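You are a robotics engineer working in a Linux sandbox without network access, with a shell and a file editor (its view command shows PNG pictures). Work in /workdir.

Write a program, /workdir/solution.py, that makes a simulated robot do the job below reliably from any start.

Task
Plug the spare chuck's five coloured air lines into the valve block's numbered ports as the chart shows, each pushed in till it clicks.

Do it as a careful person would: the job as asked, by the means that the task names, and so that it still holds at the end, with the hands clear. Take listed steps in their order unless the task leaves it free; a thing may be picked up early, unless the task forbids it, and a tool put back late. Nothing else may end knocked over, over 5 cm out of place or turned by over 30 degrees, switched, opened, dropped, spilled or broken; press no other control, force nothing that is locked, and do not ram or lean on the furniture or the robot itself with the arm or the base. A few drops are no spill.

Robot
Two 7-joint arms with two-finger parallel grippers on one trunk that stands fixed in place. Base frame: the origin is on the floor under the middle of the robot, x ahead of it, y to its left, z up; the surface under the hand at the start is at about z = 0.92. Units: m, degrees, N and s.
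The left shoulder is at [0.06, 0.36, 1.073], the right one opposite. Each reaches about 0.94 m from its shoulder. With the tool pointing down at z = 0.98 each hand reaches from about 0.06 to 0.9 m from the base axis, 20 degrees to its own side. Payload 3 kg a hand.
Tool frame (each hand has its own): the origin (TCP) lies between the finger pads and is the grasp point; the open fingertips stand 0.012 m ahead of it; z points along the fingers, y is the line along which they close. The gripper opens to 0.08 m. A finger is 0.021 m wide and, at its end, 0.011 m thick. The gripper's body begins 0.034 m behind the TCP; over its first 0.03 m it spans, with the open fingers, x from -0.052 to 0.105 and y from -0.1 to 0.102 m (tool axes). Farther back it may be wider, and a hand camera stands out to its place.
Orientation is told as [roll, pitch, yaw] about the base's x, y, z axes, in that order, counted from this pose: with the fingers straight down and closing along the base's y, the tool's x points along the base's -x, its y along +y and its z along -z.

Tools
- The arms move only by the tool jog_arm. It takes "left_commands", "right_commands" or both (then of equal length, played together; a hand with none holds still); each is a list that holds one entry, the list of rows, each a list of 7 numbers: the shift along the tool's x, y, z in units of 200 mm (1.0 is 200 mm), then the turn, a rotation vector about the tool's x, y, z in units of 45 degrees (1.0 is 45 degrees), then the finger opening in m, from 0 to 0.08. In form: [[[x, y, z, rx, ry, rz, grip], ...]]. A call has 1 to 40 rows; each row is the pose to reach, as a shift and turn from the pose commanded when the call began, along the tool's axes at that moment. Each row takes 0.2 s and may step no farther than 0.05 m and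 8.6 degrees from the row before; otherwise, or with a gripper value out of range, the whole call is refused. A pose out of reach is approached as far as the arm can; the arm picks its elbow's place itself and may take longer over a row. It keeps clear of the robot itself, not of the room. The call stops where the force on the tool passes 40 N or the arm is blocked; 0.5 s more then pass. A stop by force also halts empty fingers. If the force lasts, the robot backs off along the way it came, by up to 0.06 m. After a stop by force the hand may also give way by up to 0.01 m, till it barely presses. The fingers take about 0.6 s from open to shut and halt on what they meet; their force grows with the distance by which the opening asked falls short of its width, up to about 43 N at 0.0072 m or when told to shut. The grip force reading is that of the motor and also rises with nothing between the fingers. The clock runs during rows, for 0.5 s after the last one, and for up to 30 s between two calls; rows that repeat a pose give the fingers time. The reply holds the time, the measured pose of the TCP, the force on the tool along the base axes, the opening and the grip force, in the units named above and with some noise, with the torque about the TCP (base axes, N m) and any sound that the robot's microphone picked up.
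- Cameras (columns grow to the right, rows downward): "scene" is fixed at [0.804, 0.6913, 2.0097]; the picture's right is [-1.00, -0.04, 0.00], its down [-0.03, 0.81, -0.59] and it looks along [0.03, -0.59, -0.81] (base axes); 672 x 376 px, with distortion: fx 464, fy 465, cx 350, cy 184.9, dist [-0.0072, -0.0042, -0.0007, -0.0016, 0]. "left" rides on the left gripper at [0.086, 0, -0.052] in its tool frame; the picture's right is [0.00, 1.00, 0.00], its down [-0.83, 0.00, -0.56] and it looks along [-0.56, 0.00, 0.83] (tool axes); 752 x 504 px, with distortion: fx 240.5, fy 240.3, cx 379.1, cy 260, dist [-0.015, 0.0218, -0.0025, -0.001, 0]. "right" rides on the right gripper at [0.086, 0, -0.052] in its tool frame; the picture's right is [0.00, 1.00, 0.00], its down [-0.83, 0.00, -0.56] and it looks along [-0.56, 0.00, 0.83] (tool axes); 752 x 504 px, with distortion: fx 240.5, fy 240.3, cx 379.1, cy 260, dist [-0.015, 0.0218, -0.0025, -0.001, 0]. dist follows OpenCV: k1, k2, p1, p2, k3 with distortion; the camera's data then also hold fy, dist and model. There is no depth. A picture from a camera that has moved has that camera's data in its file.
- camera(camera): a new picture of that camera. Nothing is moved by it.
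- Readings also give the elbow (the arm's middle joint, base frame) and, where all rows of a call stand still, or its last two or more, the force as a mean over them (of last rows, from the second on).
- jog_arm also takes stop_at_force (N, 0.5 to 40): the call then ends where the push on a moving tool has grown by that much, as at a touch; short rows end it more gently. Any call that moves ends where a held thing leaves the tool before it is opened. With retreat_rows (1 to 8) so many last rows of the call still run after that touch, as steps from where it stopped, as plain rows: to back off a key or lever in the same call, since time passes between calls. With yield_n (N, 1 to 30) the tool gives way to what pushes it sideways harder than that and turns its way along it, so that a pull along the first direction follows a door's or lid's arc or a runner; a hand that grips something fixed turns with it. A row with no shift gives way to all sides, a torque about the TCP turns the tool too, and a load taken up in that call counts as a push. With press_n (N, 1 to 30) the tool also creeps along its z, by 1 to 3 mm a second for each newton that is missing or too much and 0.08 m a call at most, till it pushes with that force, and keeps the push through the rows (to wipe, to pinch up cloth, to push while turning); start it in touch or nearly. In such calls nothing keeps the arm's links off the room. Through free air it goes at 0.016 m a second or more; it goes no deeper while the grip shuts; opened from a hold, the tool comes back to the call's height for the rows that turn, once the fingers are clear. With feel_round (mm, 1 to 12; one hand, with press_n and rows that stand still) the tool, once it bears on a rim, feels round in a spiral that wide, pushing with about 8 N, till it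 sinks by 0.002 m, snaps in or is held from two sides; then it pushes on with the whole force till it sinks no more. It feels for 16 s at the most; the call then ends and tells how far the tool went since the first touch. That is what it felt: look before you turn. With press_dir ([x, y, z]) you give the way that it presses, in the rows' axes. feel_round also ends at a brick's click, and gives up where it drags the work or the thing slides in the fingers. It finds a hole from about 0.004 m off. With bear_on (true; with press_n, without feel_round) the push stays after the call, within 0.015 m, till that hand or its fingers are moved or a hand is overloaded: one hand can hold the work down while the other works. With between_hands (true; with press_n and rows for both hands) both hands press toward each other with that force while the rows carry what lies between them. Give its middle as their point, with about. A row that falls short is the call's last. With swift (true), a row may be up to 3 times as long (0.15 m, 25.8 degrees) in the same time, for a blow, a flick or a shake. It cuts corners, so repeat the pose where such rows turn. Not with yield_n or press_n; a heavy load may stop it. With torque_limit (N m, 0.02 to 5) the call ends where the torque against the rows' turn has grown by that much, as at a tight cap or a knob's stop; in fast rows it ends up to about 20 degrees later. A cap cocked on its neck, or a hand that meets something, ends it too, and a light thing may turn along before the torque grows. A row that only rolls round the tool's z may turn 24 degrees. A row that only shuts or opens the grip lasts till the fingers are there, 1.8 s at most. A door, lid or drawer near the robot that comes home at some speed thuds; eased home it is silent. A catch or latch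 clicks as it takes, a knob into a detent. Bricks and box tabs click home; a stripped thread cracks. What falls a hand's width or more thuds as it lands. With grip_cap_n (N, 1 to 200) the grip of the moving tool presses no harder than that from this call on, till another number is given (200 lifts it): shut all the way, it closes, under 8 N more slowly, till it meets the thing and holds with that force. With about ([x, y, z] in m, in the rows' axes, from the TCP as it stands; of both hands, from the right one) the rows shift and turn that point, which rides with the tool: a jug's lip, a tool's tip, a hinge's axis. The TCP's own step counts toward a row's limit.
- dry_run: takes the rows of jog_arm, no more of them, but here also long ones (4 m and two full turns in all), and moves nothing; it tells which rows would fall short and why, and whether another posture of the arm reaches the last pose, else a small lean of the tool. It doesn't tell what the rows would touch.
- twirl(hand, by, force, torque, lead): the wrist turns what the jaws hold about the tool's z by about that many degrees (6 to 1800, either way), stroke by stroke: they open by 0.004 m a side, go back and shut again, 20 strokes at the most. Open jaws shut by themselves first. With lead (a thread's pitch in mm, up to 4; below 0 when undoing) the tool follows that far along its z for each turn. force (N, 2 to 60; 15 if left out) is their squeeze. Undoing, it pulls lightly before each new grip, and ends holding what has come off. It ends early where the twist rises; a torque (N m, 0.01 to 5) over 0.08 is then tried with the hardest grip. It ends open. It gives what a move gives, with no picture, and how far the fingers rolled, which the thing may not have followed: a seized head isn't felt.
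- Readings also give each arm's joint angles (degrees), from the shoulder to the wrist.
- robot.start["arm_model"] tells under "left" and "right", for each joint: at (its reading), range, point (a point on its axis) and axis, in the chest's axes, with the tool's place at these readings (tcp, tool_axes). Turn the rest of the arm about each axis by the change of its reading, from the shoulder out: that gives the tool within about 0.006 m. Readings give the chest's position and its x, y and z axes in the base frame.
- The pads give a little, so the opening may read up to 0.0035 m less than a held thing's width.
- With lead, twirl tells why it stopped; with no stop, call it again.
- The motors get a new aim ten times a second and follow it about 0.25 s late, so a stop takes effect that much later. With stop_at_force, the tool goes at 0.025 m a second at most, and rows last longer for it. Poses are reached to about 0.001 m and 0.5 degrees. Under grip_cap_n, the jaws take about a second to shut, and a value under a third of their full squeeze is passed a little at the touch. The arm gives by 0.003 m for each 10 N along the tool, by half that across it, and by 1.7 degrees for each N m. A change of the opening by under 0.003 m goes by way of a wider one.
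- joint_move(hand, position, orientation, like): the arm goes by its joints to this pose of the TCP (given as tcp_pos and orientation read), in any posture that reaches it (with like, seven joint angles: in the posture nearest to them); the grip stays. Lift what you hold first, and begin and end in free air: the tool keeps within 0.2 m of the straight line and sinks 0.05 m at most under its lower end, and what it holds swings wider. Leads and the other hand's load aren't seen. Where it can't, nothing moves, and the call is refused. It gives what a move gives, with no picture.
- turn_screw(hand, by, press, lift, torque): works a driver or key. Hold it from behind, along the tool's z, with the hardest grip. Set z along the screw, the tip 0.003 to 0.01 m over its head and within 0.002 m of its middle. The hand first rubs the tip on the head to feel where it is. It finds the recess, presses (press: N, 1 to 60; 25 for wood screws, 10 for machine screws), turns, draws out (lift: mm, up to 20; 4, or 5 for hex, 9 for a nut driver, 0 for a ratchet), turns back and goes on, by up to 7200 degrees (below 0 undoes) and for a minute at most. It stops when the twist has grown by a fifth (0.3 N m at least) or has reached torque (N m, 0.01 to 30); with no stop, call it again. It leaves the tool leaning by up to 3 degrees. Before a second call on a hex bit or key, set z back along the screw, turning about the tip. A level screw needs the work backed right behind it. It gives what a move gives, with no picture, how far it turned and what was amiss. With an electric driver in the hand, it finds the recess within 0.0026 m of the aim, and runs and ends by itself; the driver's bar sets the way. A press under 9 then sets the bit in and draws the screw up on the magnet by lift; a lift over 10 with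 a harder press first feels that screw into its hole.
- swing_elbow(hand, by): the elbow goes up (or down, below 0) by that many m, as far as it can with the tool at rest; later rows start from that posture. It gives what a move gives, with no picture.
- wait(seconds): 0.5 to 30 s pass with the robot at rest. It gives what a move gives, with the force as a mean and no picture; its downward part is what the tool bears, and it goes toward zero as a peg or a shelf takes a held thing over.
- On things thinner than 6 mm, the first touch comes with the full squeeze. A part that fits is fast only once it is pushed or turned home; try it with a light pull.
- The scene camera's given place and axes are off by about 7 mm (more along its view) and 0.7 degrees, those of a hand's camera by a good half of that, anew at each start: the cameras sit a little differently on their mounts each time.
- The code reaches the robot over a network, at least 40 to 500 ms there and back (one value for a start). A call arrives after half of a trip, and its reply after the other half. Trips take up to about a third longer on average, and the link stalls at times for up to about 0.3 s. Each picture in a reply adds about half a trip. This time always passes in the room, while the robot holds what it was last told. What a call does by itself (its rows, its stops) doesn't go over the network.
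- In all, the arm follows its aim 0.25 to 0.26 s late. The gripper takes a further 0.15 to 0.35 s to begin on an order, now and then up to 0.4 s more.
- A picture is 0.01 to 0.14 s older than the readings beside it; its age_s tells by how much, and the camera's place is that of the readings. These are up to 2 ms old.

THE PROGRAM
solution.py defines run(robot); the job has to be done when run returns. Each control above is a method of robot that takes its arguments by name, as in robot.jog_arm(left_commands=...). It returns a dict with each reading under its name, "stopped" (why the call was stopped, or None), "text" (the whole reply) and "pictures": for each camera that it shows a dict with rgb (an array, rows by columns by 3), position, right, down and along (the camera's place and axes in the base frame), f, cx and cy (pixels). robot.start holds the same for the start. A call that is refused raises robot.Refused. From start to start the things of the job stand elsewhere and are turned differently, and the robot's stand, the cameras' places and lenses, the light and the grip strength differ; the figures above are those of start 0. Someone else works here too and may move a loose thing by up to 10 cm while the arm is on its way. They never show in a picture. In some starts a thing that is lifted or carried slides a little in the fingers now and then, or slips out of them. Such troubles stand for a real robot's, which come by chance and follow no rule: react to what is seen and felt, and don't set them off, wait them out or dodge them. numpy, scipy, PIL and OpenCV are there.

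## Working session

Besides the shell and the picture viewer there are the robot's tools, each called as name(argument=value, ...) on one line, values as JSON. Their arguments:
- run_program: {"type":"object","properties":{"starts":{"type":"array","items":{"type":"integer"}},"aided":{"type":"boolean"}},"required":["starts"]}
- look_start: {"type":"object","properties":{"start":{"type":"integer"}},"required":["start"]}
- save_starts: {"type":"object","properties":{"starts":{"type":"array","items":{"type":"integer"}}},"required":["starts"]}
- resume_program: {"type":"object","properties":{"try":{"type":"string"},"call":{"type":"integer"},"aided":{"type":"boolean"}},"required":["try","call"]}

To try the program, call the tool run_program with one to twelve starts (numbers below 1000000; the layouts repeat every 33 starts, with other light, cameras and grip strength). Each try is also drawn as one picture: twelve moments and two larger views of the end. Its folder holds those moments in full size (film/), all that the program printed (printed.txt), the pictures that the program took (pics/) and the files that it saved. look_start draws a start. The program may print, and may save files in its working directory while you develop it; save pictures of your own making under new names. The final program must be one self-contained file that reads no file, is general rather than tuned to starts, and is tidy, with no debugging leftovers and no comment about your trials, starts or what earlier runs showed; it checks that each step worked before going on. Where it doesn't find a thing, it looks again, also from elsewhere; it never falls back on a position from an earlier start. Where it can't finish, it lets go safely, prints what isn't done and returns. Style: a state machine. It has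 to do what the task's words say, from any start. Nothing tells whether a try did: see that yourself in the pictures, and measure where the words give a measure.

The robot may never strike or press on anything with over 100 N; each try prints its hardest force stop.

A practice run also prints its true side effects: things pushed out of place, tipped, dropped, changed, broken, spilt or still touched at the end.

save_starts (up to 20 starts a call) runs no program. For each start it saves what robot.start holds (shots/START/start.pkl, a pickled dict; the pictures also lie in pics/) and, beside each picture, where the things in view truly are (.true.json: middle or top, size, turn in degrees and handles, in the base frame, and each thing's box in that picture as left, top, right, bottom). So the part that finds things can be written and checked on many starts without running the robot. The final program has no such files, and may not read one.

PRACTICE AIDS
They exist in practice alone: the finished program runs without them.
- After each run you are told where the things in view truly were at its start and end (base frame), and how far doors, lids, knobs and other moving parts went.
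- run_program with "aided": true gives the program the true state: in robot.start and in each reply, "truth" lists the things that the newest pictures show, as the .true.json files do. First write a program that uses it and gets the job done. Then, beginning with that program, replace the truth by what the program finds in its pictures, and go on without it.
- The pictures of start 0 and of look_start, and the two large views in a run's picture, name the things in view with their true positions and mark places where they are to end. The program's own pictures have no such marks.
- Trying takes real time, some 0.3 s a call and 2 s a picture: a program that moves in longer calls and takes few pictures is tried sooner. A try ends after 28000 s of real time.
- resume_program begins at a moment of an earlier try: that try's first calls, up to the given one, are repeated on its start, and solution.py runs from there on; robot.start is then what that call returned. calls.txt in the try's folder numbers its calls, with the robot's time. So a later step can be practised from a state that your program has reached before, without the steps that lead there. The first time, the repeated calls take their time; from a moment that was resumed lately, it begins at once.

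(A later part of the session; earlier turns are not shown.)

run_program(starts=[1,4,25], aided=true)

```text
start 1: the program ran to its end; ended at 107 s after 98 calls; force stops 2, the hardest at 47 N; side effects: none; picture: runs/007_start1/film.png
truly, at the start (base frame, m): yellow air line middle [0.556, 0.077, 0.923]; yellow air plug middle [0.646, 0.071, 0.927], turned -43.0 degrees; blue air line middle [0.545, 0.053, 0.923]; blue air plug middle [0.65, 0.018, 0.927], turned -49.0 degrees; white air line middle [0.55, 0.041, 0.923]; white air plug middle [0.691, 0.006, 0.927], turned -49.0 degrees; red air line middle [0.552, 0.025, 0.923]; red air plug middle [0.719, -0.019, 0.927], turned -51.0 degrees; green air line middle [0.559, 0.008, 0.923]; green air plug middle [0.759, -0.042, 0.927], turned -44.0 degrees; port chart middle [0.414, 0.262, 0.987], turned -7.0 degrees; finished parts tray middle [0.629, 0.417, 0.935], turned -45.0 degrees
truly, at the end (base frame, m): yellow air line middle [0.565, 0.08, 0.923]; yellow air plug middle [0.655, 0.088, 0.927], turned -36.0 degrees; blue air line middle [0.566, 0.08, 0.939]; blue air plug middle [0.679, 0.099, 0.956], turned -45.0 degrees; white air line middle [0.586, 0.056, 0.93]; white air plug middle [0.759, 0.019, 0.956], turned -46.0 degrees; red air line middle [0.582, 0.032, 0.923]; red air plug middle [0.775, -0.014, 0.927], turned -62.0 degrees; green air line middle [0.544, 0.017, 0.923]; green air plug middle [0.737, -0.018, 0.927], turned -40.0 degrees; nail brush middle [0.792, 0.141, 0.937], turned -45.0 degrees; hex key middle [0.898, 0.035, 0.922], turned -35.0 degrees; sponge middle [0.948, 0.113, 0.936]; finished workpiece middle [0.792, 0.283, 0.933], turned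 35.0 degrees; rubber stamp middle [0.905, 0.226, 0.959], turned -45.0 degrees; port chart middle [0.414, 0.262, 0.987], turned -7.0 degrees
truly, parts that move: air supply valve turns from 0 (shut) to 90 (open) degrees: 90 at the start, 90 to 90 on the way, 90 at the end

start 4: the program ran to its end; ended at 134 s after 98 calls; force stops 2, the hardest at 45 N; side effects: none; picture: runs/007_start4/film.png
truly, at the start (base frame, m): yellow air line middle [0.344, -0.273, 0.923]; yellow air plug middle [0.404, -0.324, 0.927], turned -88.0 degrees; blue air line middle [0.329, -0.294, 0.923]; blue air plug middle [0.393, -0.388, 0.927], turned -89.0 degrees; white air line middle [0.315, -0.311, 0.923]; white air plug middle [0.383, -0.423, 0.927], turned -84.0 degrees; red air line middle [0.307, -0.326, 0.923]; red air plug middle [0.393, -0.473, 0.927], turned -86.0 degrees; green air line middle [0.297, -0.345, 0.923]; green air plug middle [0.39, -0.54, 0.927], turned -94.0 degrees; port chart middle [0.36, -0.048, 0.987], turned -116.0 degrees; hex key middle [0.56, -0.56, 0.922], turned -80.0 degrees; nail brush middle [0.56, -0.41, 0.937], turned -90.0 degrees; finished parts tray middle [0.64, -0.1, 0.935], turned -90.0 degrees; air supply valve middle [0.656, -0.691, 0.982], turned to 90.0 degrees (shut 0.0, open 90.0); sponge middle [0.65, -0.54, 0.936]
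truly, at the end (base frame, m): yellow air line middle [0.353, -0.286, 0.923]; yellow air plug middle [0.421, -0.35, 0.927], turned -95.0 degrees; blue air line middle [0.359, -0.302, 0.934]; blue air plug middle [0.45, -0.36, 0.956], turned -89.0 degrees; white air line middle [0.355, -0.328, 0.931]; white air plug middle [0.45, -0.474, 0.956], turned -92.0 degrees; red air line middle [0.345, -0.348, 0.927]; red air plug middle [0.452, -0.512, 0.955], turned -92.0 degrees; green air line middle [0.296, -0.319, 0.924]; green air plug middle [0.409, -0.49, 0.928], turned -93.0 degrees; nail brush middle [0.56, -0.41, 0.937], turned -90.0 degrees; hex key middle [0.56, -0.56, 0.922], turned -80.0 degrees; sponge middle [0.65, -0.54, 0.936]; finished workpiece middle [0.66, -0.31, 0.933], turned -10.0 degrees; rubber stamp middle [0.7, -0.43, 0.959], turned -90.0 degrees; air supply valve middle [0.656, -0.691, 0.982], turned to 90.0 degrees (shut 0.0, open 90.0)
truly, parts that move: air supply valve turns from 0 (shut) to 90 (open) degrees: 90 at the start, 90 to 90 on the way, 90 at the end; chuck valve turns from 0 (shut) to 90 (open) degrees: 0 at the start, 0 to 0 on the way, 0 at the end

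start 25: the program ran to its end; ended at 137 s after 112 calls; force stops 3, the hardest at 52 N; side effects: none; picture: runs/007_start25/film.png
truly, at the start (base frame, m): yellow air line middle [0.517, 0.192, 0.923]; yellow air plug middle [0.602, 0.204, 0.927], turned -38.0 degrees; blue air line middle [0.517, 0.17, 0.923]; blue air plug middle [0.634, 0.157, 0.927], turned -48.0 degrees; white air line middle [0.519, 0.146, 0.923]; white air plug middle [0.652, 0.116, 0.927], turned -40.0 degrees; red air line middle [0.526, 0.131, 0.923]; red air plug middle [0.697, 0.092, 0.927], turned -39.0 degrees; green air line middle [0.528, 0.11, 0.923]; green air plug middle [0.732, 0.035, 0.927], turned -50.0 degrees; port chart middle [0.408, 0.41, 0.987], turned -46.0 degrees; finished parts tray middle [0.594, 0.523, 0.935], turned -45.0 degrees; finished workpiece middle [0.756, 0.389, 0.933], turned 35.0 degrees; nail brush middle [0.757, 0.248, 0.937], turned -45.0 degrees; cut-out slug middle [0.675, 0.688, 0.929], turned -50.0 degrees; cut-out slug middle [0.642, 0.721, 0.928], turned -70.0 degrees
truly, at the end (base frame, m): yellow air line middle [0.523, 0.191, 0.923]; yellow air plug middle [0.608, 0.207, 0.927], turned -34.0 degrees; blue air line middle [0.532, 0.175, 0.923]; blue air plug middle [0.642, 0.189, 0.927], turned -29.0 degrees; white air line middle [0.553, 0.162, 0.931]; white air plug middle [0.724, 0.125, 0.956], turned -46.0 degrees; red air line middle [0.559, 0.139, 0.927]; red air plug middle [0.751, 0.099, 0.955], turned -47.0 degrees; green air line middle [0.507, 0.127, 0.925]; green air plug middle [0.704, 0.087, 0.928], turned -43.0 degrees; nail brush middle [0.757, 0.248, 0.937], turned -45.0 degrees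; hex key middle [0.863, 0.142, 0.922], turned -35.0 degrees; sponge middle [0.912, 0.22, 0.936]; finished workpiece middle [0.756, 0.389, 0.933], turned 35.0 degrees; rubber stamp middle [0.87, 0.333, 0.959], turned -45.0 degrees; port chart middle [0.408, 0.41, 0.987], turned -46.0 degrees
truly, parts that move: air supply valve turns from 0 (shut) to 90 (open) degrees: 90 at the start, 90 to 90 on the way, 90 at the end
```

```bash
cd /workdir; grep -v camera runs/007_start1/log.txt | cut -c1-230 | grep -v "moved.*0.927\] -> .*0.95" | sed 's/left_//' | awk 'NR>9' | grep -v "^#.*j4 [0-9.]*  $" 
```

```text
cal 5 [0.7418 0.0538 0.9558] 44.44 [-3.0483  3.2134  8.0745 -1.6998 -8.1044  4.8847] [0.1639 0.1568 0.3037 3.8474] 0.08
cal 5 [0.7416 0.054  0.9559] 44.68 [-3.0891  3.0472  8.0562 -2.598  -6.5911  2.2672] [0.1455 0.142  0.1769 2.6606] 0.11
cal 3 [0.7416 0.054  0.9559] 44.6 [-2.9631  3.1414  8.0941 -2.0946 -7.0619  3.2196] [0.1428 0.1387 0.1734 2.2808] 0.12
#19 t24.3 jog_ r [0.6462, 0.0148, 0.9351] [-0.1, -11.8, 41.2] F [-0.5, -0.4, 0.4] gap 0.0242 0.0 j4 102.3  {'stop_at_force': 6}
    grasp blue [-5.  -0.4  8. ] -3.604003832205848 90 [0.92, 0.934]
    lift blue [-5.6 -0.5  8.1] -3.604003832205848 90 [0.949, 0.963]
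      moved blue air plug [0.651, 0.018, 0.956] -> [0.661, 0.083, 0.954] -45.0 91
    carry blue [-5.4  0.4  8.4] 0.39599616779415214 91 [0.947, 0.962]
#27 t32.0 jog_ r [0.6764, 0.0966, 0.964] [0.2, -11.7, 44.9] F [-3.6, -2.8, 2.1] gap 0.0148 42.8 j4 79.7 ['heard: snap', "stopped in row 10 (right hand): the force on the tool changed by as much as was asked; the commanded pose now
      moved blue air plug [0.661, 0.083, 0.954] -> [0.68, 0.1, 0.956] -45.0 90
    push blue [-5.  -0.1  8. ] 0.39599616779415214 90 [0.949, 0.963]
RESULT blue True
#35 t42.0 jog_ r [0.6445, 0.0676, 0.9351] [0.1, -11.9, 46.7] F [-0.1, -1.3, 0.5] gap 0.0233 0.4 j4 94.5  {'stop_at_force': 6}
    grasp yellow [-3.7  0.4  8. ] 2.395996167794152 90 [0.92, 0.934]
      moved blue air plug [0.68, 0.1, 0.955] -> [0.68, 0.1, 0.958] -46.0 84
    lift yellow [-4. -0.  7.] 2.395996167794152 90 [0.948, 0.962]
      moved yellow air plug [0.647, 0.071, 0.955] -> [0.675, 0.061, 0.954] -44.0 89
      moved blue air plug [0.68, 0.1, 0.958] -> [0.682, 0.097, 0.957] -34.0 86
    carry yellow [-3.3  0.3  7.7] 1.3959961677941521 89 [0.947, 0.961]
#43 t47.5 jog_ r [0.6713, 0.0599, 0.9595] [0.3, -10.5, 46.9] F [-19.0, -7.7, -1.8] gap 0.0142 42.2 j4 86.9 ['stops so far: 1, the hardest at 47 N', 'stopped in row 3 (right hand): the force on the tool passed its limit at 47 N (th
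      moved yellow air plug [0.675, 0.061, 0.954] -> [0.673, 0.062, 0.952] -43.0 89
    push yellow [-2.7  0.3  7.5] 2.395996167794152 89 [0.945, 0.96]
#45 t48.8 jog_ r [0.6713, 0.06, 0.9595] [0.3, -10.5, 46.9] F [-18.8, -7.9, -1.6] gap 0.0142 42.6 j4 86.9 ['stops so far: 1, the hardest at 47 N'] 
#46 t50.0 jog_ r [0.6696, 0.0591, 0.9598] [0.0, -12.0, 44.6] F [-16.9, -3.3, -2.6] gap 0.0142 43.0 j4 89.2 ['stops so far: 1, the hardest at 47 N'] 
#47 t52.4 jog_ r [0.6657, 0.0593, 0.9604] [-0.1, -12.0, 45.3] F [-6.4, -5.8, -1.6] gap 0.0236 0.4 j4 90.2 ['stops so far: 1, the hardest at 47 N'] 
      moved yellow air plug [0.672, 0.062, 0.952] -> [0.655, 0.088, 0.927] -36.0 90
#48 t53.4 jog_ r [0.6719, 0.0542, 1.0037] [-0.3, -12.5, 44.0] F [0.3, -0.2, 1.6] gap 0.0235 0.1 j4 88.1 ['stops so far: 1, the hardest at 47 N'] 
RESULT yellow False
#49 t54.8 jog_ r [0.7108, -0.0307, 0.9942] [-0.1, -12.3, 38.2] F [0.5, -0.2, 0.3] gap 0.0235 0.0 j4 91.3 ['stops so far: 1, the hardest at 47 N'] 
#51 t58.2 jog_ r [0.7201, -0.0239, 0.9355] [-0.1, -12.3, 38.2] F [0.3, 0.4, 0.0] gap 0.0235 0.1 j4 90.1 ['stops so far: 1, the hardest at 47 N'] {'stop_at_force': 6}
#53 t59.7 jog_ r [0.7201, -0.0239, 0.9355] [-0.1, -12.3, 38.2] F [0.0, 1.0, -0.4] gap 0.0145 43.4 j4 90.1 ['stops so far: 1, the hardest at 47 N'] 
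    grasp red [-2.7  0.   8.5] -5.604003832205848 89 [0.92, 0.934]
#55 t61.0 jog_ r [0.7207, -0.0236, 0.9655] [-0.1, -12.3, 38.2] F [1.1, 0.7, -0.2] gap 0.0145 42.9 j4 88.9 ['stops so far: 1, the hardest at 47 N'] 
    lift red [-2.8 -0.5  8.5] -5.604003832205848 89 [0.95, 0.964]
#57 t62.8 jog_ r [0.7697, -0.0322, 0.9645] [-0.1, -12.4, 43.7] F [-0.7, 0.2, -0.5] gap 0.0145 43.2 j4 74.7 ['stops so far: 1, the hardest at 47 N'] 
      moved red air plug [0.723, -0.022, 0.957] -> [0.771, -0.031, 0.956] -46.0 90
    carry red [-1.8 -0.1  8.5] -0.6040038322058479 90 [0.949, 0.963]
#59 t65.0 jog_ r [0.7812, -0.0222, 0.9645] [0.0, -11.9, 43.6] F [-1.2, -1.9, -0.4] gap 0.0145 42.9 j4 67.7 ['stops so far: 1, the hardest at 47 N', "stopped in row 7 (right hand): the force on the tool changed by as much as was as
      moved red air plug [0.771, -0.031, 0.956] -> [0.783, -0.021, 0.956] -46.0 89
    push red [-2.8  0.3  8.5] -0.6040038322058479 89 [0.949, 0.964]
#61 t66.3 jog_ r [0.7811, -0.0221, 0.9642] [-0.1, -12.1, 43.9] F [-2.1, -3.0, -0.8] gap 0.0145 43.1 j4 68.1 ['stops so far: 1, the hardest at 47 N'] 
#62 t67.5 jog_ r [0.7795, -0.0229, 0.9644] [-0.1, -12.2, 44.9] F [-0.5, 0.1, -1.2] gap 0.0145 43.3 j4 68.9 ['stops so far: 1, the hardest at 47 N'] 
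#63 t68.7 jog_ r [0.7795, -0.0229, 0.9644] [-0.1, -12.2, 44.9] F [0.5, -0.4, 0.0] gap 0.0236 0.1 j4 68.9 ['stops so far: 1, the hardest at 47 N'] 
      moved red air plug [0.781, -0.021, 0.956] -> [0.783, -0.021, 0.937] -61.0 89
#64 t69.7 jog_ r [0.7765, -0.0266, 1.0036] [0.0, -12.1, 44.9] F [0.0, 0.1, -0.9] gap 0.0236 0.0 j4 68.2 ['stops so far: 1, the hardest at 47 N'] 
RESULT red False
#65 t71.1 jog_ r [0.6798, -0.0032, 0.9934] [-0.1, -12.2, 44.3] F [0.1, -0.1, -0.4] gap 0.0236 0.1 j4 95.3 ['stops so far: 1, the hardest at 47 N'] 
#67 t74.5 jog_ r [0.6874, 0.0037, 0.9351] [0.0, -12.2, 44.3] F [0.5, 0.5, 0.3] gap 0.0236 0.0 j4 94.4 ['stops so far: 1, the hardest at 47 N'] {'stop_at_force': 6}
#69 t75.8 jog_ r [0.6875, 0.0037, 0.9351] [0.0, -12.2, 44.3] F [-1.0, 0.6, -0.8] gap 0.0146 42.5 j4 94.4 ['stops so far: 1, the hardest at 47 N'] 
    grasp white [-4.1  0.6  8.1] 0.39599616779415214 90 [0.92, 0.934]
#71 t77.2 jog_ r [0.688, 0.0031, 0.964] [0.0, -12.2, 44.3] F [0.5, 1.0, 1.3] gap 0.0146 43.4 j4 93.4 ['stops so far: 1, the hardest at 47 N'] 
      moved red air plug [0.783, -0.021, 0.937] -> [0.78, -0.015, 0.931] -56.0 72
    lift white [-4.2 -0.   8. ] 0.39599616779415214 90 [0.949, 0.963]
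#73 t78.9 jog_ r [0.738, -0.0018, 0.9642] [-0.3, -12.3, 45.0] F [0.2, -0.2, -1.0] gap 0.0146 43.0 j4 80.4 ['stops so far: 1, the hardest at 47 N'] 
      moved white air plug [0.691, 0.006, 0.956] -> [0.741, 0.001, 0.956] -45.0 90
      moved red air plug [0.78, -0.015, 0.931] -> [0.773, -0.011, 0.927] -62.0 90
    carry white [-4.1 -0.1  8.2] 0.39599616779415214 90 [0.949, 0.964]
#75 t81.7 jog_ r [0.7581, 0.017, 0.9638] [-0.1, -11.7, 44.9] F [-3.9, -3.9, -0.4] gap 0.0146 42.8 j4 69.1 ['heard: snap', 'stops so far: 1, the hardest at 47 N', "stopped in row 10 (right hand): the force on the tool changed by as
      moved white air plug [0.741, 0.001, 0.956] -> [0.761, 0.02, 0.956] -45.0 90
    push white [-4.2  0.1  7.8] 0.39599616779415214 90 [0.949, 0.963]
#77 t83.0 jog_ r [0.7581, 0.017, 0.9638] [-0.1, -11.7, 44.9] F [-4.4, -3.3, 0.3] gap 0.0146 42.6 j4 69.0 ['stops so far: 1, the hardest at 47 N'] 
#78 t84.2 jog_ r [0.7578, 0.017, 0.9635] [-0.2, -12.5, 44.3] F [5.4, 4.0, 0.5] gap 0.0146 42.6 j4 70.6 ['stops so far: 1, the hardest at 47 N'] 
#79 t85.8 jog_ r [0.7578, 0.0171, 0.9635] [-0.2, -12.5, 44.3] F [0.7, -0.1, -1.1] gap 0.0233 0.1 j4 70.5 ['stops so far: 1, the hardest at 47 N'] 
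#80 t86.8 jog_ r [0.7528, 0.012, 1.0034] [-0.2, -12.1, 44.3] F [0.1, 0.5, 0.2] gap 0.0233 0.0 j4 70.2 ['stops so far: 1, the hardest at 47 N'] 
RESULT white True
#81 t88.1 jog_ r [0.748, -0.0525, 0.9945] [-0.3, -12.1, 45.9] F [0.3, 0.0, -0.8] gap 0.0233 0.1 j4 82.7 ['stops so far: 1, the hardest at 47 N'] 
#83 t91.5 jog_ r [0.7559, -0.0459, 0.9367] [-0.2, -12.2, 45.9] F [-0.3, -0.8, 3.6] gap 0.0238 0.3 j4 81.8 ['stops so far: 1, the hardest at 47 N'] {'stop_at_force': 6}
#85 t92.8 jog_ r [0.7559, -0.0457, 0.9363] [-0.1, -12.2, 45.9] F [0.0, 0.7, 3.1] gap 0.0144 43.0 j4 81.8 ['stops so far: 1, the hardest at 47 N'] 
      moved red air plug [0.772, -0.011, 0.929] -> [0.775, -0.014, 0.929] -61.0 101
    grasp green [-4.8  0.5  9.3] 1.3959961677941521 90 [0.92, 0.934]
#87 t94.1 jog_ r [0.7566, -0.0451, 0.963] [-0.2, -12.2, 45.9] F [-0.5, -1.1, -0.2] gap 0.0144 42.9 j4 80.6 ['stops so far: 1, the hardest at 47 N'] 
    lift green [-4.6 -0.2  9. ] 1.3959961677941521 90 [0.947, 0.961]
#89 t97.2 jog_ r [0.7336, -0.0158, 0.9635] [-1.3, -11.5, 42.0] F [4.4, -5.9, 0.4] gap 0.0144 43.1 j4 83.5 ['stops so far: 2, the hardest at 47 N', 'stopped in row 7 (right hand): the force on the tool passed its limit at 45 N (the
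      moved white air plug [0.761, 0.02, 0.956] -> [0.758, 0.021, 0.956] -55.0 91
      moved green air plug [0.76, -0.042, 0.954] -> [0.737, -0.013, 0.954] -49.0 89
    carry green [-4.4 -0.4  9.5] -3.604003832205848 89 [0.946, 0.961]
#91 t99.4 jog_ r [0.7366, -0.012, 0.9621] [-1.3, -10.3, 42.4] F [-3.9, -10.3, 0.6] gap 0.0144 42.8 j4 80.5 ['stops so far: 2, the hardest at 47 N', "stopped in row 7 (right hand): the force on the tool changed by as much as was as
      moved green air plug [0.737, -0.013, 0.954] -> [0.74, -0.009, 0.953] -48.0 88
    push green [-4.5 -0.3 10.1] -2.604003832205848 88 [0.944, 0.96]
#93 t100.7 jog_ r [0.7366, -0.0116, 0.9617] [-1.4, -10.2, 42.4] F [-4.8, -11.3, 0.7] gap 0.0144 43.2 j4 80.4 ['stops so far: 2, the hardest at 47 N'] 
#94 t101.9 jog_ r [0.7356, -0.0134, 0.962] [-0.3, -12.0, 44.7] F [1.0, -7.0, 0.4] gap 0.0144 43.1 j4 82.6 ['stops so far: 2, the hardest at 47 N'] 
#95 t104.2 jog_ r [0.7381, -0.0192, 0.963] [-0.7, -11.9, 44.4] F [3.2, -5.2, -0.1] gap 0.0229 0.1 j4 82.8 ['stops so far: 2, the hardest at 47 N'] 
      moved green air plug [0.739, -0.01, 0.953] -> [0.736, -0.019, 0.927] -40.0 90
#96 t105.2 jog_ r [0.7303, -0.0125, 1.0008] [-0.2, -12.4, 44.8] F [0.7, 0.9, -0.6] gap 0.0234 0.0 j4 82.7 ['stops so far: 2, the hardest at 47 N'] 
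RESULT green False
#97 t106.7 jog_ r [0.6856, 0.0058, 1.0438] [0.0, -15.3, 44.7] F [-1.0, 0.2, -0.1] gap 0.08 0.0 j4 92.6 ['stops so far: 2, the hardest at 47 N'] 
```

```bash
cd /workdir; ls dev runs; cat dev/core0.py
```

```text
dev:
base.py
blocks.pkl
c3.npy
cam.py
core0.py
e1.py
e2.py
e3.py
e4.py
hook.py
mont.py
t1.py
t2.py
t3.py
t4.py
t5.py
t6.py

runs:
003_start3
004_start3
005_start3
006_start3
007_start1
007_start25
007_start4
import numpy as np
import cv2
from scipy.optimize import least_squares
from scipy.spatial.transform import Rotation as Rot

X, Y, Z = np.eye(3)
TOOL_DOWN = np.diag([-1.0, 1.0, -1.0])
PITCH = 0.038
PORT_HEIGHT = 0.036
BENCH_Z = 0.92
BUTTON_HEIGHT = 0.077
BUTTON_SETBACK = 0.029

def unit(v): return v / np.linalg.norm(v)
def heading(yaw): return np.array([np.cos(np.radians(yaw)), np.sin(np.radians(yaw)), 0.0])
def tool_rot(yaw, lean=0.0, roll=0.0):
    return Rot.from_euler("xyz", [roll, -lean, yaw], degrees=True).as_matrix() @ TOOL_DOWN

class View:
    def __init__(self, pic, mount=np.zeros(6)):
        self.rgb = np.asarray(pic["rgb"], np.float32)
        self.K = np.array([[pic["f"], 0, pic["cx"]], [0, pic.get("fy", pic["f"]), pic["cy"]], [0, 0, 1.0]])
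        self.dist = np.array(pic.get("dist", np.zeros(5)), float)
        self.given_pos = np.array(pic["position"], float)
        self.given_rot = Rot.from_matrix(np.array([pic["right"], pic["down"], pic["along"]]).T).as_matrix()
        self.correct(mount)
    def correct(self, mount):
        self.pos = self.given_pos + self.given_rot @ mount[:3]
        self.rot = self.given_rot @ Rot.from_rotvec(mount[3:]).as_matrix()
    def project(self, points):
        q = (np.asarray(points, float) - self.pos) @ self.rot
        depth = np.maximum(q[..., 2], 1e-3)
        x, y = np.clip(q[..., 0] / depth, -3, 3), np.clip(q[..., 1] / depth, -3, 3)
        k1, k2, p1, p2, k3 = self.dist
        r2 = x * x + y * y
        gain = 1 + r2 * (k1 + r2 * (k2 + r2 * k3))
        u = x * gain + 2 * p1 * x * y + p2 * (r2 + 2 * x * x)
        v = y * gain + p1 * (r2 + 2 * y * y) + 2 * p2 * x * y
        return np.stack([u * self.K[0, 0] + self.K[0, 2], v * self.K[1, 1] + self.K[1, 2]], -1)
    def sample(self, points, image=None):
        uv = self.project(points).astype(np.float32)
        return cv2.remap(self.rgb if image is None else image, uv[..., 0], uv[..., 1], cv2.INTER_LINEAR)

def grid(centre, across, down, width, height, step):
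    u = np.arange(-round(width / 2 / step), round(width / 2 / step) + 1) * step
    v = np.arange(-round(height / 2 / step), round(height / 2 / step) + 1) * step
    return centre + u[None, :, None] * across + v[:, None, None] * down

class Block:
    def __init__(self, middle, yaw):
        self.middle, self.yaw = np.array(middle, float), yaw
        self.ahead = heading(yaw)
        self.right = np.cross(self.ahead, Z)
        self.bench = self.middle[2] - PORT_HEIGHT
    def port(self, k): return self.middle + (k - 2) * PITCH * self.right
    def at(self, side, back, up): return self.middle + side * self.right - back * self.ahead + (up - PORT_HEIGHT) * Z
    def local(self, p):
        d = p - self.middle
        return np.stack([d @ self.right, -d @ self.ahead, d[..., 2] + PORT_HEIGHT], -1)

def find_block(views):
    found = []
    for view in views:
        r, g, b = cv2.split(cv2.GaussianBlur(view.rgb, (0, 0), 0.7))
        points = grid(np.array([0.6, -0.1, BENCH_Z + BUTTON_HEIGHT]), X, Y, 0.9, 1.2, 0.0015)
        orange = cv2.GaussianBlur(view.sample(points, r - b - np.abs(g - 0.6 * b - 0.4 * r)), (0, 0), 1.0)
        ring = (np.abs(np.hypot(*np.mgrid[-5:6, -5:6]) - 4.3) < 0.6).astype(np.uint8)
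        dot = orange - 0.5 * (cv2.dilate(orange, ring) + cv2.filter2D(orange, -1, ring / ring.sum()))
        peak = (dot == cv2.dilate(dot, np.ones((7, 7), np.uint8))) & (dot > 6)
        dots, strength = points[peak], dot[peak]
        apart = np.linalg.norm(dots[:, None] - dots[None], axis=2)
        for a, b in zip(*np.nonzero(np.triu(np.abs(apart - 4 * PITCH) < 0.008))):
            miss = np.linalg.norm(np.linspace(dots[a], dots[b], 5)[:, None] - dots[None], axis=2)
            if miss.min(1).max() < 0.004:
                row = miss.argmin(1)
                found.append((strength[row].min(), dots[row].mean(0), unit(np.cross(Z, dots[b] - dots[a]))))
    if not found:
        return None
    _, centre, ahead = max(found, key=lambda f: f[0])
    ahead = ahead * np.sign(ahead @ centre)
    middle = centre - BUTTON_SETBACK * ahead + (PORT_HEIGHT - BUTTON_HEIGHT) * Z
    return Block(middle, np.degrees(np.arctan2(ahead[1], ahead[0])))

def ring_scores(view, block, centre, width, height, step):
    face = view.sample(grid(centre, block.right, -Z, width + 0.022, height + 0.022, step))
    radius = np.linalg.norm(grid(np.zeros(3), X, Y, 0.022, 0.022, step), axis=2)
    soften = lambda a: cv2.GaussianBlur(a.astype(np.float32), (0, 0), 0.0005 / step)
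    brass = soften((radius > 0.006) & (radius < 0.0085))
    shade = soften(np.select([radius < 0.006, radius < 0.0085], [0.15, 0.7], 1.0))
    yellow = (face[..., 0] + face[..., 1]) / 2 - face[..., 2]
    return (cv2.matchTemplate(yellow, brass, cv2.TM_CCOEFF_NORMED)
            + cv2.matchTemplate(face[..., 1].copy(), shade, cv2.TM_CCOEFF_NORMED)) / 2

def peak_offset(score):
    j, i = np.unravel_index(score.argmax(), score.shape)
    if not (0 < j < score.shape[0] - 1 and 0 < i < score.shape[1] - 1):
        return None
    refine = lambda a, b, c: 0.5 * (a - c) / (a - 2 * b + c)
    return (i + refine(*score[j, i - 1:i + 2]) - (score.shape[1] - 1) / 2,
            j + refine(*score[j - 1:j + 2, i]) - (score.shape[0] - 1) / 2)

def see_ports(view, block, slack):
    sights = []
    step = 0.00025
    for k in range(5):
        score = ring_scores(view, block, block.port(k), 2 * slack, 2 * slack, step)
        offset = peak_offset(score)
        if offset is not None and score.max() > 0.8:
            sights.append((view, k, view.project(block.port(k) + step * (offset[0] * block.right - offset[1] * Z))))
    return sights

def fit_block(sights, block, mount):
    views = list({id(s[0]): s[0] for s in sights}.values())
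    def misfit(x):
        trial = Block(x[6:9], np.degrees(x[9]))
        for view in views:
            view.correct(x[:6])
        pixels = [(view.project(trial.port(k)) - uv) / 0.2 for view, k, uv in sights]
        return np.concatenate(pixels + [x[:3] / 0.004, x[3:6] / 0.008, [(trial.bench - BENCH_Z) / 0.01]])
    fit = least_squares(misfit, np.r_[mount, block.middle, np.radians(block.yaw)], x_scale=0.001, loss="soft_l1", f_scale=2)
    misfit(fit.x)
    spread = np.sqrt(np.diag(np.linalg.inv(fit.jac.T @ fit.jac)))
    return Block(fit.x[6:9], np.degrees(fit.x[9])), fit.x[:6], spread, 0.2 * np.sqrt(np.mean(fit.fun[:-7] ** 2))

class Hand:
    def __init__(self, robot, side):
        self.robot, self.side, self.reply = robot, side, robot.start
        self.opening = min(0.08, self.read("finger_gap"))
        self.mount = np.zeros(6)
        self.aim = self.pose()
        self.shoulder = np.array(robot.start["arm_model"][side]["point"][0]) + robot.start["chest position"]
    def read(self, name): return self.reply[f"{self.side}_{name}"]
    def pose(self):
        return np.array(self.read("tcp_pos")), Rot.from_euler("xyz", self.read("orientation"), degrees=True).as_matrix() @ TOOL_DOWN
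    def force(self): return np.array(self.read("wrist_force"))
    def stretch(self, pos, rot):
        wrist = pos - 0.207 * rot[:, 2] - self.shoulder
        along = wrist @ rot[:, 2]
        return np.hypot(np.linalg.norm(wrist - along * rot[:, 2]) - 0.088, along)
    def move(self, *path, opening=None, step=0.04, rest=0, **options):
        if opening is not None: self.opening = opening
        origin, axes = self.aim
        pos, rot = self.aim
        rows = []
        for to_pos, to_rot in path or [self.aim]:
            turn = Rot.from_matrix(rot.T @ to_rot).as_rotvec()
            count = int(max(np.linalg.norm(to_pos - pos) / step, np.degrees(np.linalg.norm(turn)) / 8)) + 1
            for t in np.arange(1, count + 1) / count:
                shift = axes.T @ (pos + t * (to_pos - pos) - origin)
                spin = Rot.from_matrix(axes.T @ rot) * Rot.from_rotvec(t * turn)
                rows.append([*map(float, shift / 0.2), *map(float, spin.as_rotvec(degrees=True) / 45), float(self.opening)])
            pos, rot = to_pos, to_rot
        self.reply = self.robot.jog_arm(**{f"{self.side}_commands": [rows + rows[-1:] * rest]}, **options)
        self.aim = (pos, rot)
        if self.reply["stopped"]:
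            self.aim = self.pose()
        return not self.reply["stopped"]
    def look(self):
        return View(self.robot.camera(camera=self.side)["pictures"][self.side], self.mount)
```

```bash
cd /workdir; cat dev/e4.py; cat dev/hook.py; cat dev/cam.py dev/mont.py dev/t4.py
```

```text
def run(robot):
    a=Hand(robot,'right'); b=Hand(robot,'left')
    block=find_block([View(robot.start['pictures'][h]) for h in ('left','right')])
    p=block.at(-0.39,0.22,0.27)
    b.move((p,tool_rot(block.yaw,5))); b.look()
    b.move((np.array([0.38,0.42,1.3]),tool_rot(0)))
    mid=(a.stretch(block.at(0,0.05,0.1),tool_rot(block.yaw,10)))
    L=15 if mid>0.45 else 5
    sights=[]
    a.move((block.at(0,0.075,0.25),tool_rot(block.yaw,L)))
    for i,(side,back,up,yaw,lean,roll) in enumerate([(0,.075,.125,0,L,0),(0.02,.07,.10,25,L,0),(-0.02,.07,.10,-25,L,0),(0,.065,.11,0,L,18),(0,.065,.11,0,L,-18),(0,.07,.11,0,L-20,0)]):
        a.move((block.at(side,back,up),tool_rot(block.yaw+yaw,lean,roll)),rest=1)
        v=a.look(); s=see_ports(v,block,0.015 if i<2 else 0.005); sights+=s
        block,a.mount,spread,rms=fit_block(sights,block,a.mount)
        LOG('cal',len(s),block.middle,round(block.yaw,2),a.mount*1000,spread[6:]*1000,round(rms,2))
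    def T(c): return robot.truth[c+' air plug']
    def inhand(c,tag):
        a.look(); t=T(c); p,R=a.pose(); ax=tool_rot(block.yaw)
        LOG('   ',tag,c,np.round(ax.T@(np.array(t['centre'])-p)*1000,1),t['yaw']+90-block.yaw,t['tilt'],t['foot_top_z'])
    for c,k in [('blue',0),('yellow',1),('red',4),('white',3),('green',2)]:
      for attempt in range(3):
        for _ in range(2):
            t=T(c); yaw=t['yaw']+90; f=heading(yaw); g=np.array(t['centre'])-0.0045*f+0.008*Z
            leans=[l for l in sorted(range(0,24,2),key=lambda l:abs(l-12)) if all(0.222<a.stretch(q,tool_rot(y,l))<0.70 for q,y in[(g,yaw),(block.port(k)-0.012*block.ahead,block.yaw)])]
            lean=leans[0]; R=tool_rot(yaw,lean)
            a.move((np.array([*g[:2],block.bench+0.075])-0.01*f,R),opening=0.024,rest=1); a.look()
            if np.linalg.norm(np.subtract(t['centre'],T(c)['centre']))<0.002: break
        a.move((g+0.02*Z,R),(g,R),step=0.015,stop_at_force=6,rest=1); a.look()
        a.move(opening=0.0); inhand(c,'grasp')
        a.move((g+0.029*Z,R),step=0.015,rest=1); inhand(c,'lift')
        R=tool_rot(block.yaw,lean); end=block.port(k)-0.0145*block.ahead+0.008*Z
        a.move((end-0.028*block.ahead,R),step=0.015,rest=1); inhand(c,'carry')
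        if a.read('finger_gap')<0.008: continue
        a.move((end+0.007*block.ahead,R),step=0.004,stop_at_force=24,rest=1)
        snap='snap' in a.reply['text']
        inhand(c,'push')
        p=a.pose()[0]
        a.move(rest=2)
        a.move((a.aim[0]-0.003*block.ahead,R),rest=2)
        a.move(opening=0.024)
        a.move((a.aim[0]+0.04*Z-0.005*block.ahead,R))
        LOG('RESULT',c,snap)
        break
    a.move((block.at(0,0.075,0.125),tool_rot(block.yaw,L)),opening=0.08); a.look()


# ---- dev hook
import pickle as _pk
np.set_printoptions(suppress=True,precision=4,linewidth=220)
_LOG=open('log.txt','w')
def LOG(*a): print(*a,file=_LOG,flush=True)
class Spy:
    def __init__(s,r):
        s.r=r; s.start=r.start; s.Refused=r.Refused; s.n=0; s.truth={}; s.last=dict(r.start); s.rec=[]; s.note(r.start)
    def note(s,rep):
        for t in rep.get('truth',[]):
            old=s.truth.get(t['name'])
            if old and 'line' not in t['name'] and (np.linalg.norm(np.subtract(old['centre'],t['centre']))>0.0025):
                LOG('      moved',t['name'],old['centre'],'->',t['centre'],t.get('yaw'),t.get('tilt'))
            s.truth[t['name']]=t
    def __getattr__(s,name):
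        def call(**kw):
            rep=getattr(s.r,name)(**kw); s.n+=1
            if name=='camera':
                LOG(f'#{s.n} camera',kw['camera'])
                s.rec.append(dict(n=s.n,cam=kw['camera'],truth=rep.get('truth'),last={k:v for k,v in s.last.items() if k not in('pictures','truth','arm_model','text')}))
                _pk.dump(s.rec,open('rec.pkl','wb'))
            elif name=='dry_run': LOG(f'#{s.n} dry',rep['text'])
            else:
                s.last=rep
                h='left' if 'left_commands' in kw or kw.get('hand')=='left' else 'right'
                extra=[l for l in rep['text'].split('\n') if not l.startswith(('t:','left_','right_','chest','right joints','left joints'))]
                LOG(f'#{s.n} t{rep["t"]}',name[:4],h[0],rep[h+'_tcp_pos'],rep[h+'_orientation'],'F',rep[h+'_wrist_force'],'gap',rep[h+'_finger_gap'],rep[h+'_finger_force'],'j4',rep[h+'_joint angles'][3],extra or '',{k:v for k,v in kw.items() if 'commands' not in k} or '')
            s.note(rep)
            return rep
        return call
_run=run
def run(robot):
    global SPY
    SPY=Spy(robot)
    _run(SPY)
import numpy as np, cv2
from scipy.spatial.transform import Rotation as Rot
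class View:
    def __init__(s,pic,corr=np.zeros(6)):
        s.pic=pic; s.rgb=pic['rgb']
        s.R0=Rot.from_matrix(np.array([pic['right'],pic['down'],pic['along']]).T).as_matrix(); s.p0=np.array(pic['position'],float)
        s.K=np.array([[pic['f'],0,pic['cx']],[0,pic.get('fy',pic['f']),pic['cy']],[0,0,1.]]); s.D=np.array(pic['dist'],float)
        s.set(corr)
    def set(s,c):
        s.p=s.p0+s.R0@c[:3]; s.R=s.R0@Rot.from_rotvec(c[3:]).as_matrix()
    def proj(s,P):
        P=np.asarray(P,float); q=(P-s.p)@s.R
        x=q[...,0]/q[...,2]; y=q[...,1]/q[...,2]; r2=x*x+y*y; k1,k2,p1,p2,k3=s.D
        g=1+r2*(k1+r2*(k2+r2*k3))
        u=x*g+2*p1*x*y+p2*(r2+2*x*x); v=y*g+p1*(r2+2*y*y)+2*p2*x*y
        return np.stack([u*s.K[0,0]+s.K[0,2],v*s.K[1,1]+s.K[1,2]],-1)
    def ray(s,uv):
        uv=np.asarray(uv,float)
        n=cv2.undistortPointsIter(uv.reshape(-1,1,2),s.K,s.D,None,None,(3,30,1e-9)).reshape(-1,2)
        d=np.c_[n,np.ones(len(n))]@s.R.T
        return d.reshape(uv.shape[:-1]+(3,))
    def hit(s,uv,p,n):
        d=s.ray(uv); t=((np.array(p)-s.p)@n)/(d@n); return s.p+d*np.asarray(t)[...,None]
    def rect(s,o,ax,ay,w,h,res,im=None):
        gx,gy=np.meshgrid((np.arange(w)-(w-1)/2)*res,(np.arange(h)-(h-1)/2)*res)
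        uv=s.proj(o+gx[...,None]*ax+gy[...,None]*ay).astype(np.float32)
        return cv2.remap(s.rgb if im is None else im,uv[...,0],uv[...,1],cv2.INTER_CUBIC)
import pickle,sys,numpy as np,cv2
from PIL import Image
def load(f): return pickle.load(open(f,'rb'))
def mont(ims,cols,out):
    h=max(i.shape[0] for i in ims); w=max(i.shape[1] for i in ims)
    ims=[np.pad(i,((0,h-i.shape[0]),(0,w-i.shape[1]),(0,0))) for i in ims]
    while len(ims)%cols: ims.append(ims[0]*0)
    Image.fromarray(np.vstack([np.hstack(ims[i:i+cols]) for i in range(0,len(ims),cols)])).save(out)
def up(im): return np.ascontiguousarray(im[::-1,::-1])
def zoom(im,k): return cv2.resize(im,None,fx=k,fy=k,interpolation=cv2.INTER_CUBIC)
def label(im,t):
    im=np.ascontiguousarray(im); cv2.putText(im,str(t),(5,18),0,0.6,(255,255,0),2); return im
import sys,json; sys.path.insert(0,'dev')
from mont import *; from cam import *
np.set_printoptions(suppress=True,precision=3,linewidth=200)
X,Y,Z=np.eye(3)
def truth(s):
    th={}
    for c in ['scene','left','right']:
        for t in json.load(open(f'shots/{s}/pics/000_{c}.true.json'))['things']: th[t['name']]=t
    return th
COL=['yellow','blue','white','red','green']
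if __name__=='__main__':
    ims=[]
    for s in range(33):
        d=load(f'shots/{s}/start.pkl'); T=truth(s)
        c=np.mean([T[k+' air plug']['centre'] for k in COL],0); yaw=0 if T['white air plug']['yaw']<-70 else np.pi/4
        f=np.array([np.cos(yaw),np.sin(yaw),0]); l=np.cross(Z,f)
        o=c+0.09*f; o[2]=0.997
        ims.append(label(np.vstack([View(d['pictures'][h]).rect(o,-l,-f,300,100,0.001) for h in ['left','right']]),s))
    mont(ims,5,'v/a.png')
```

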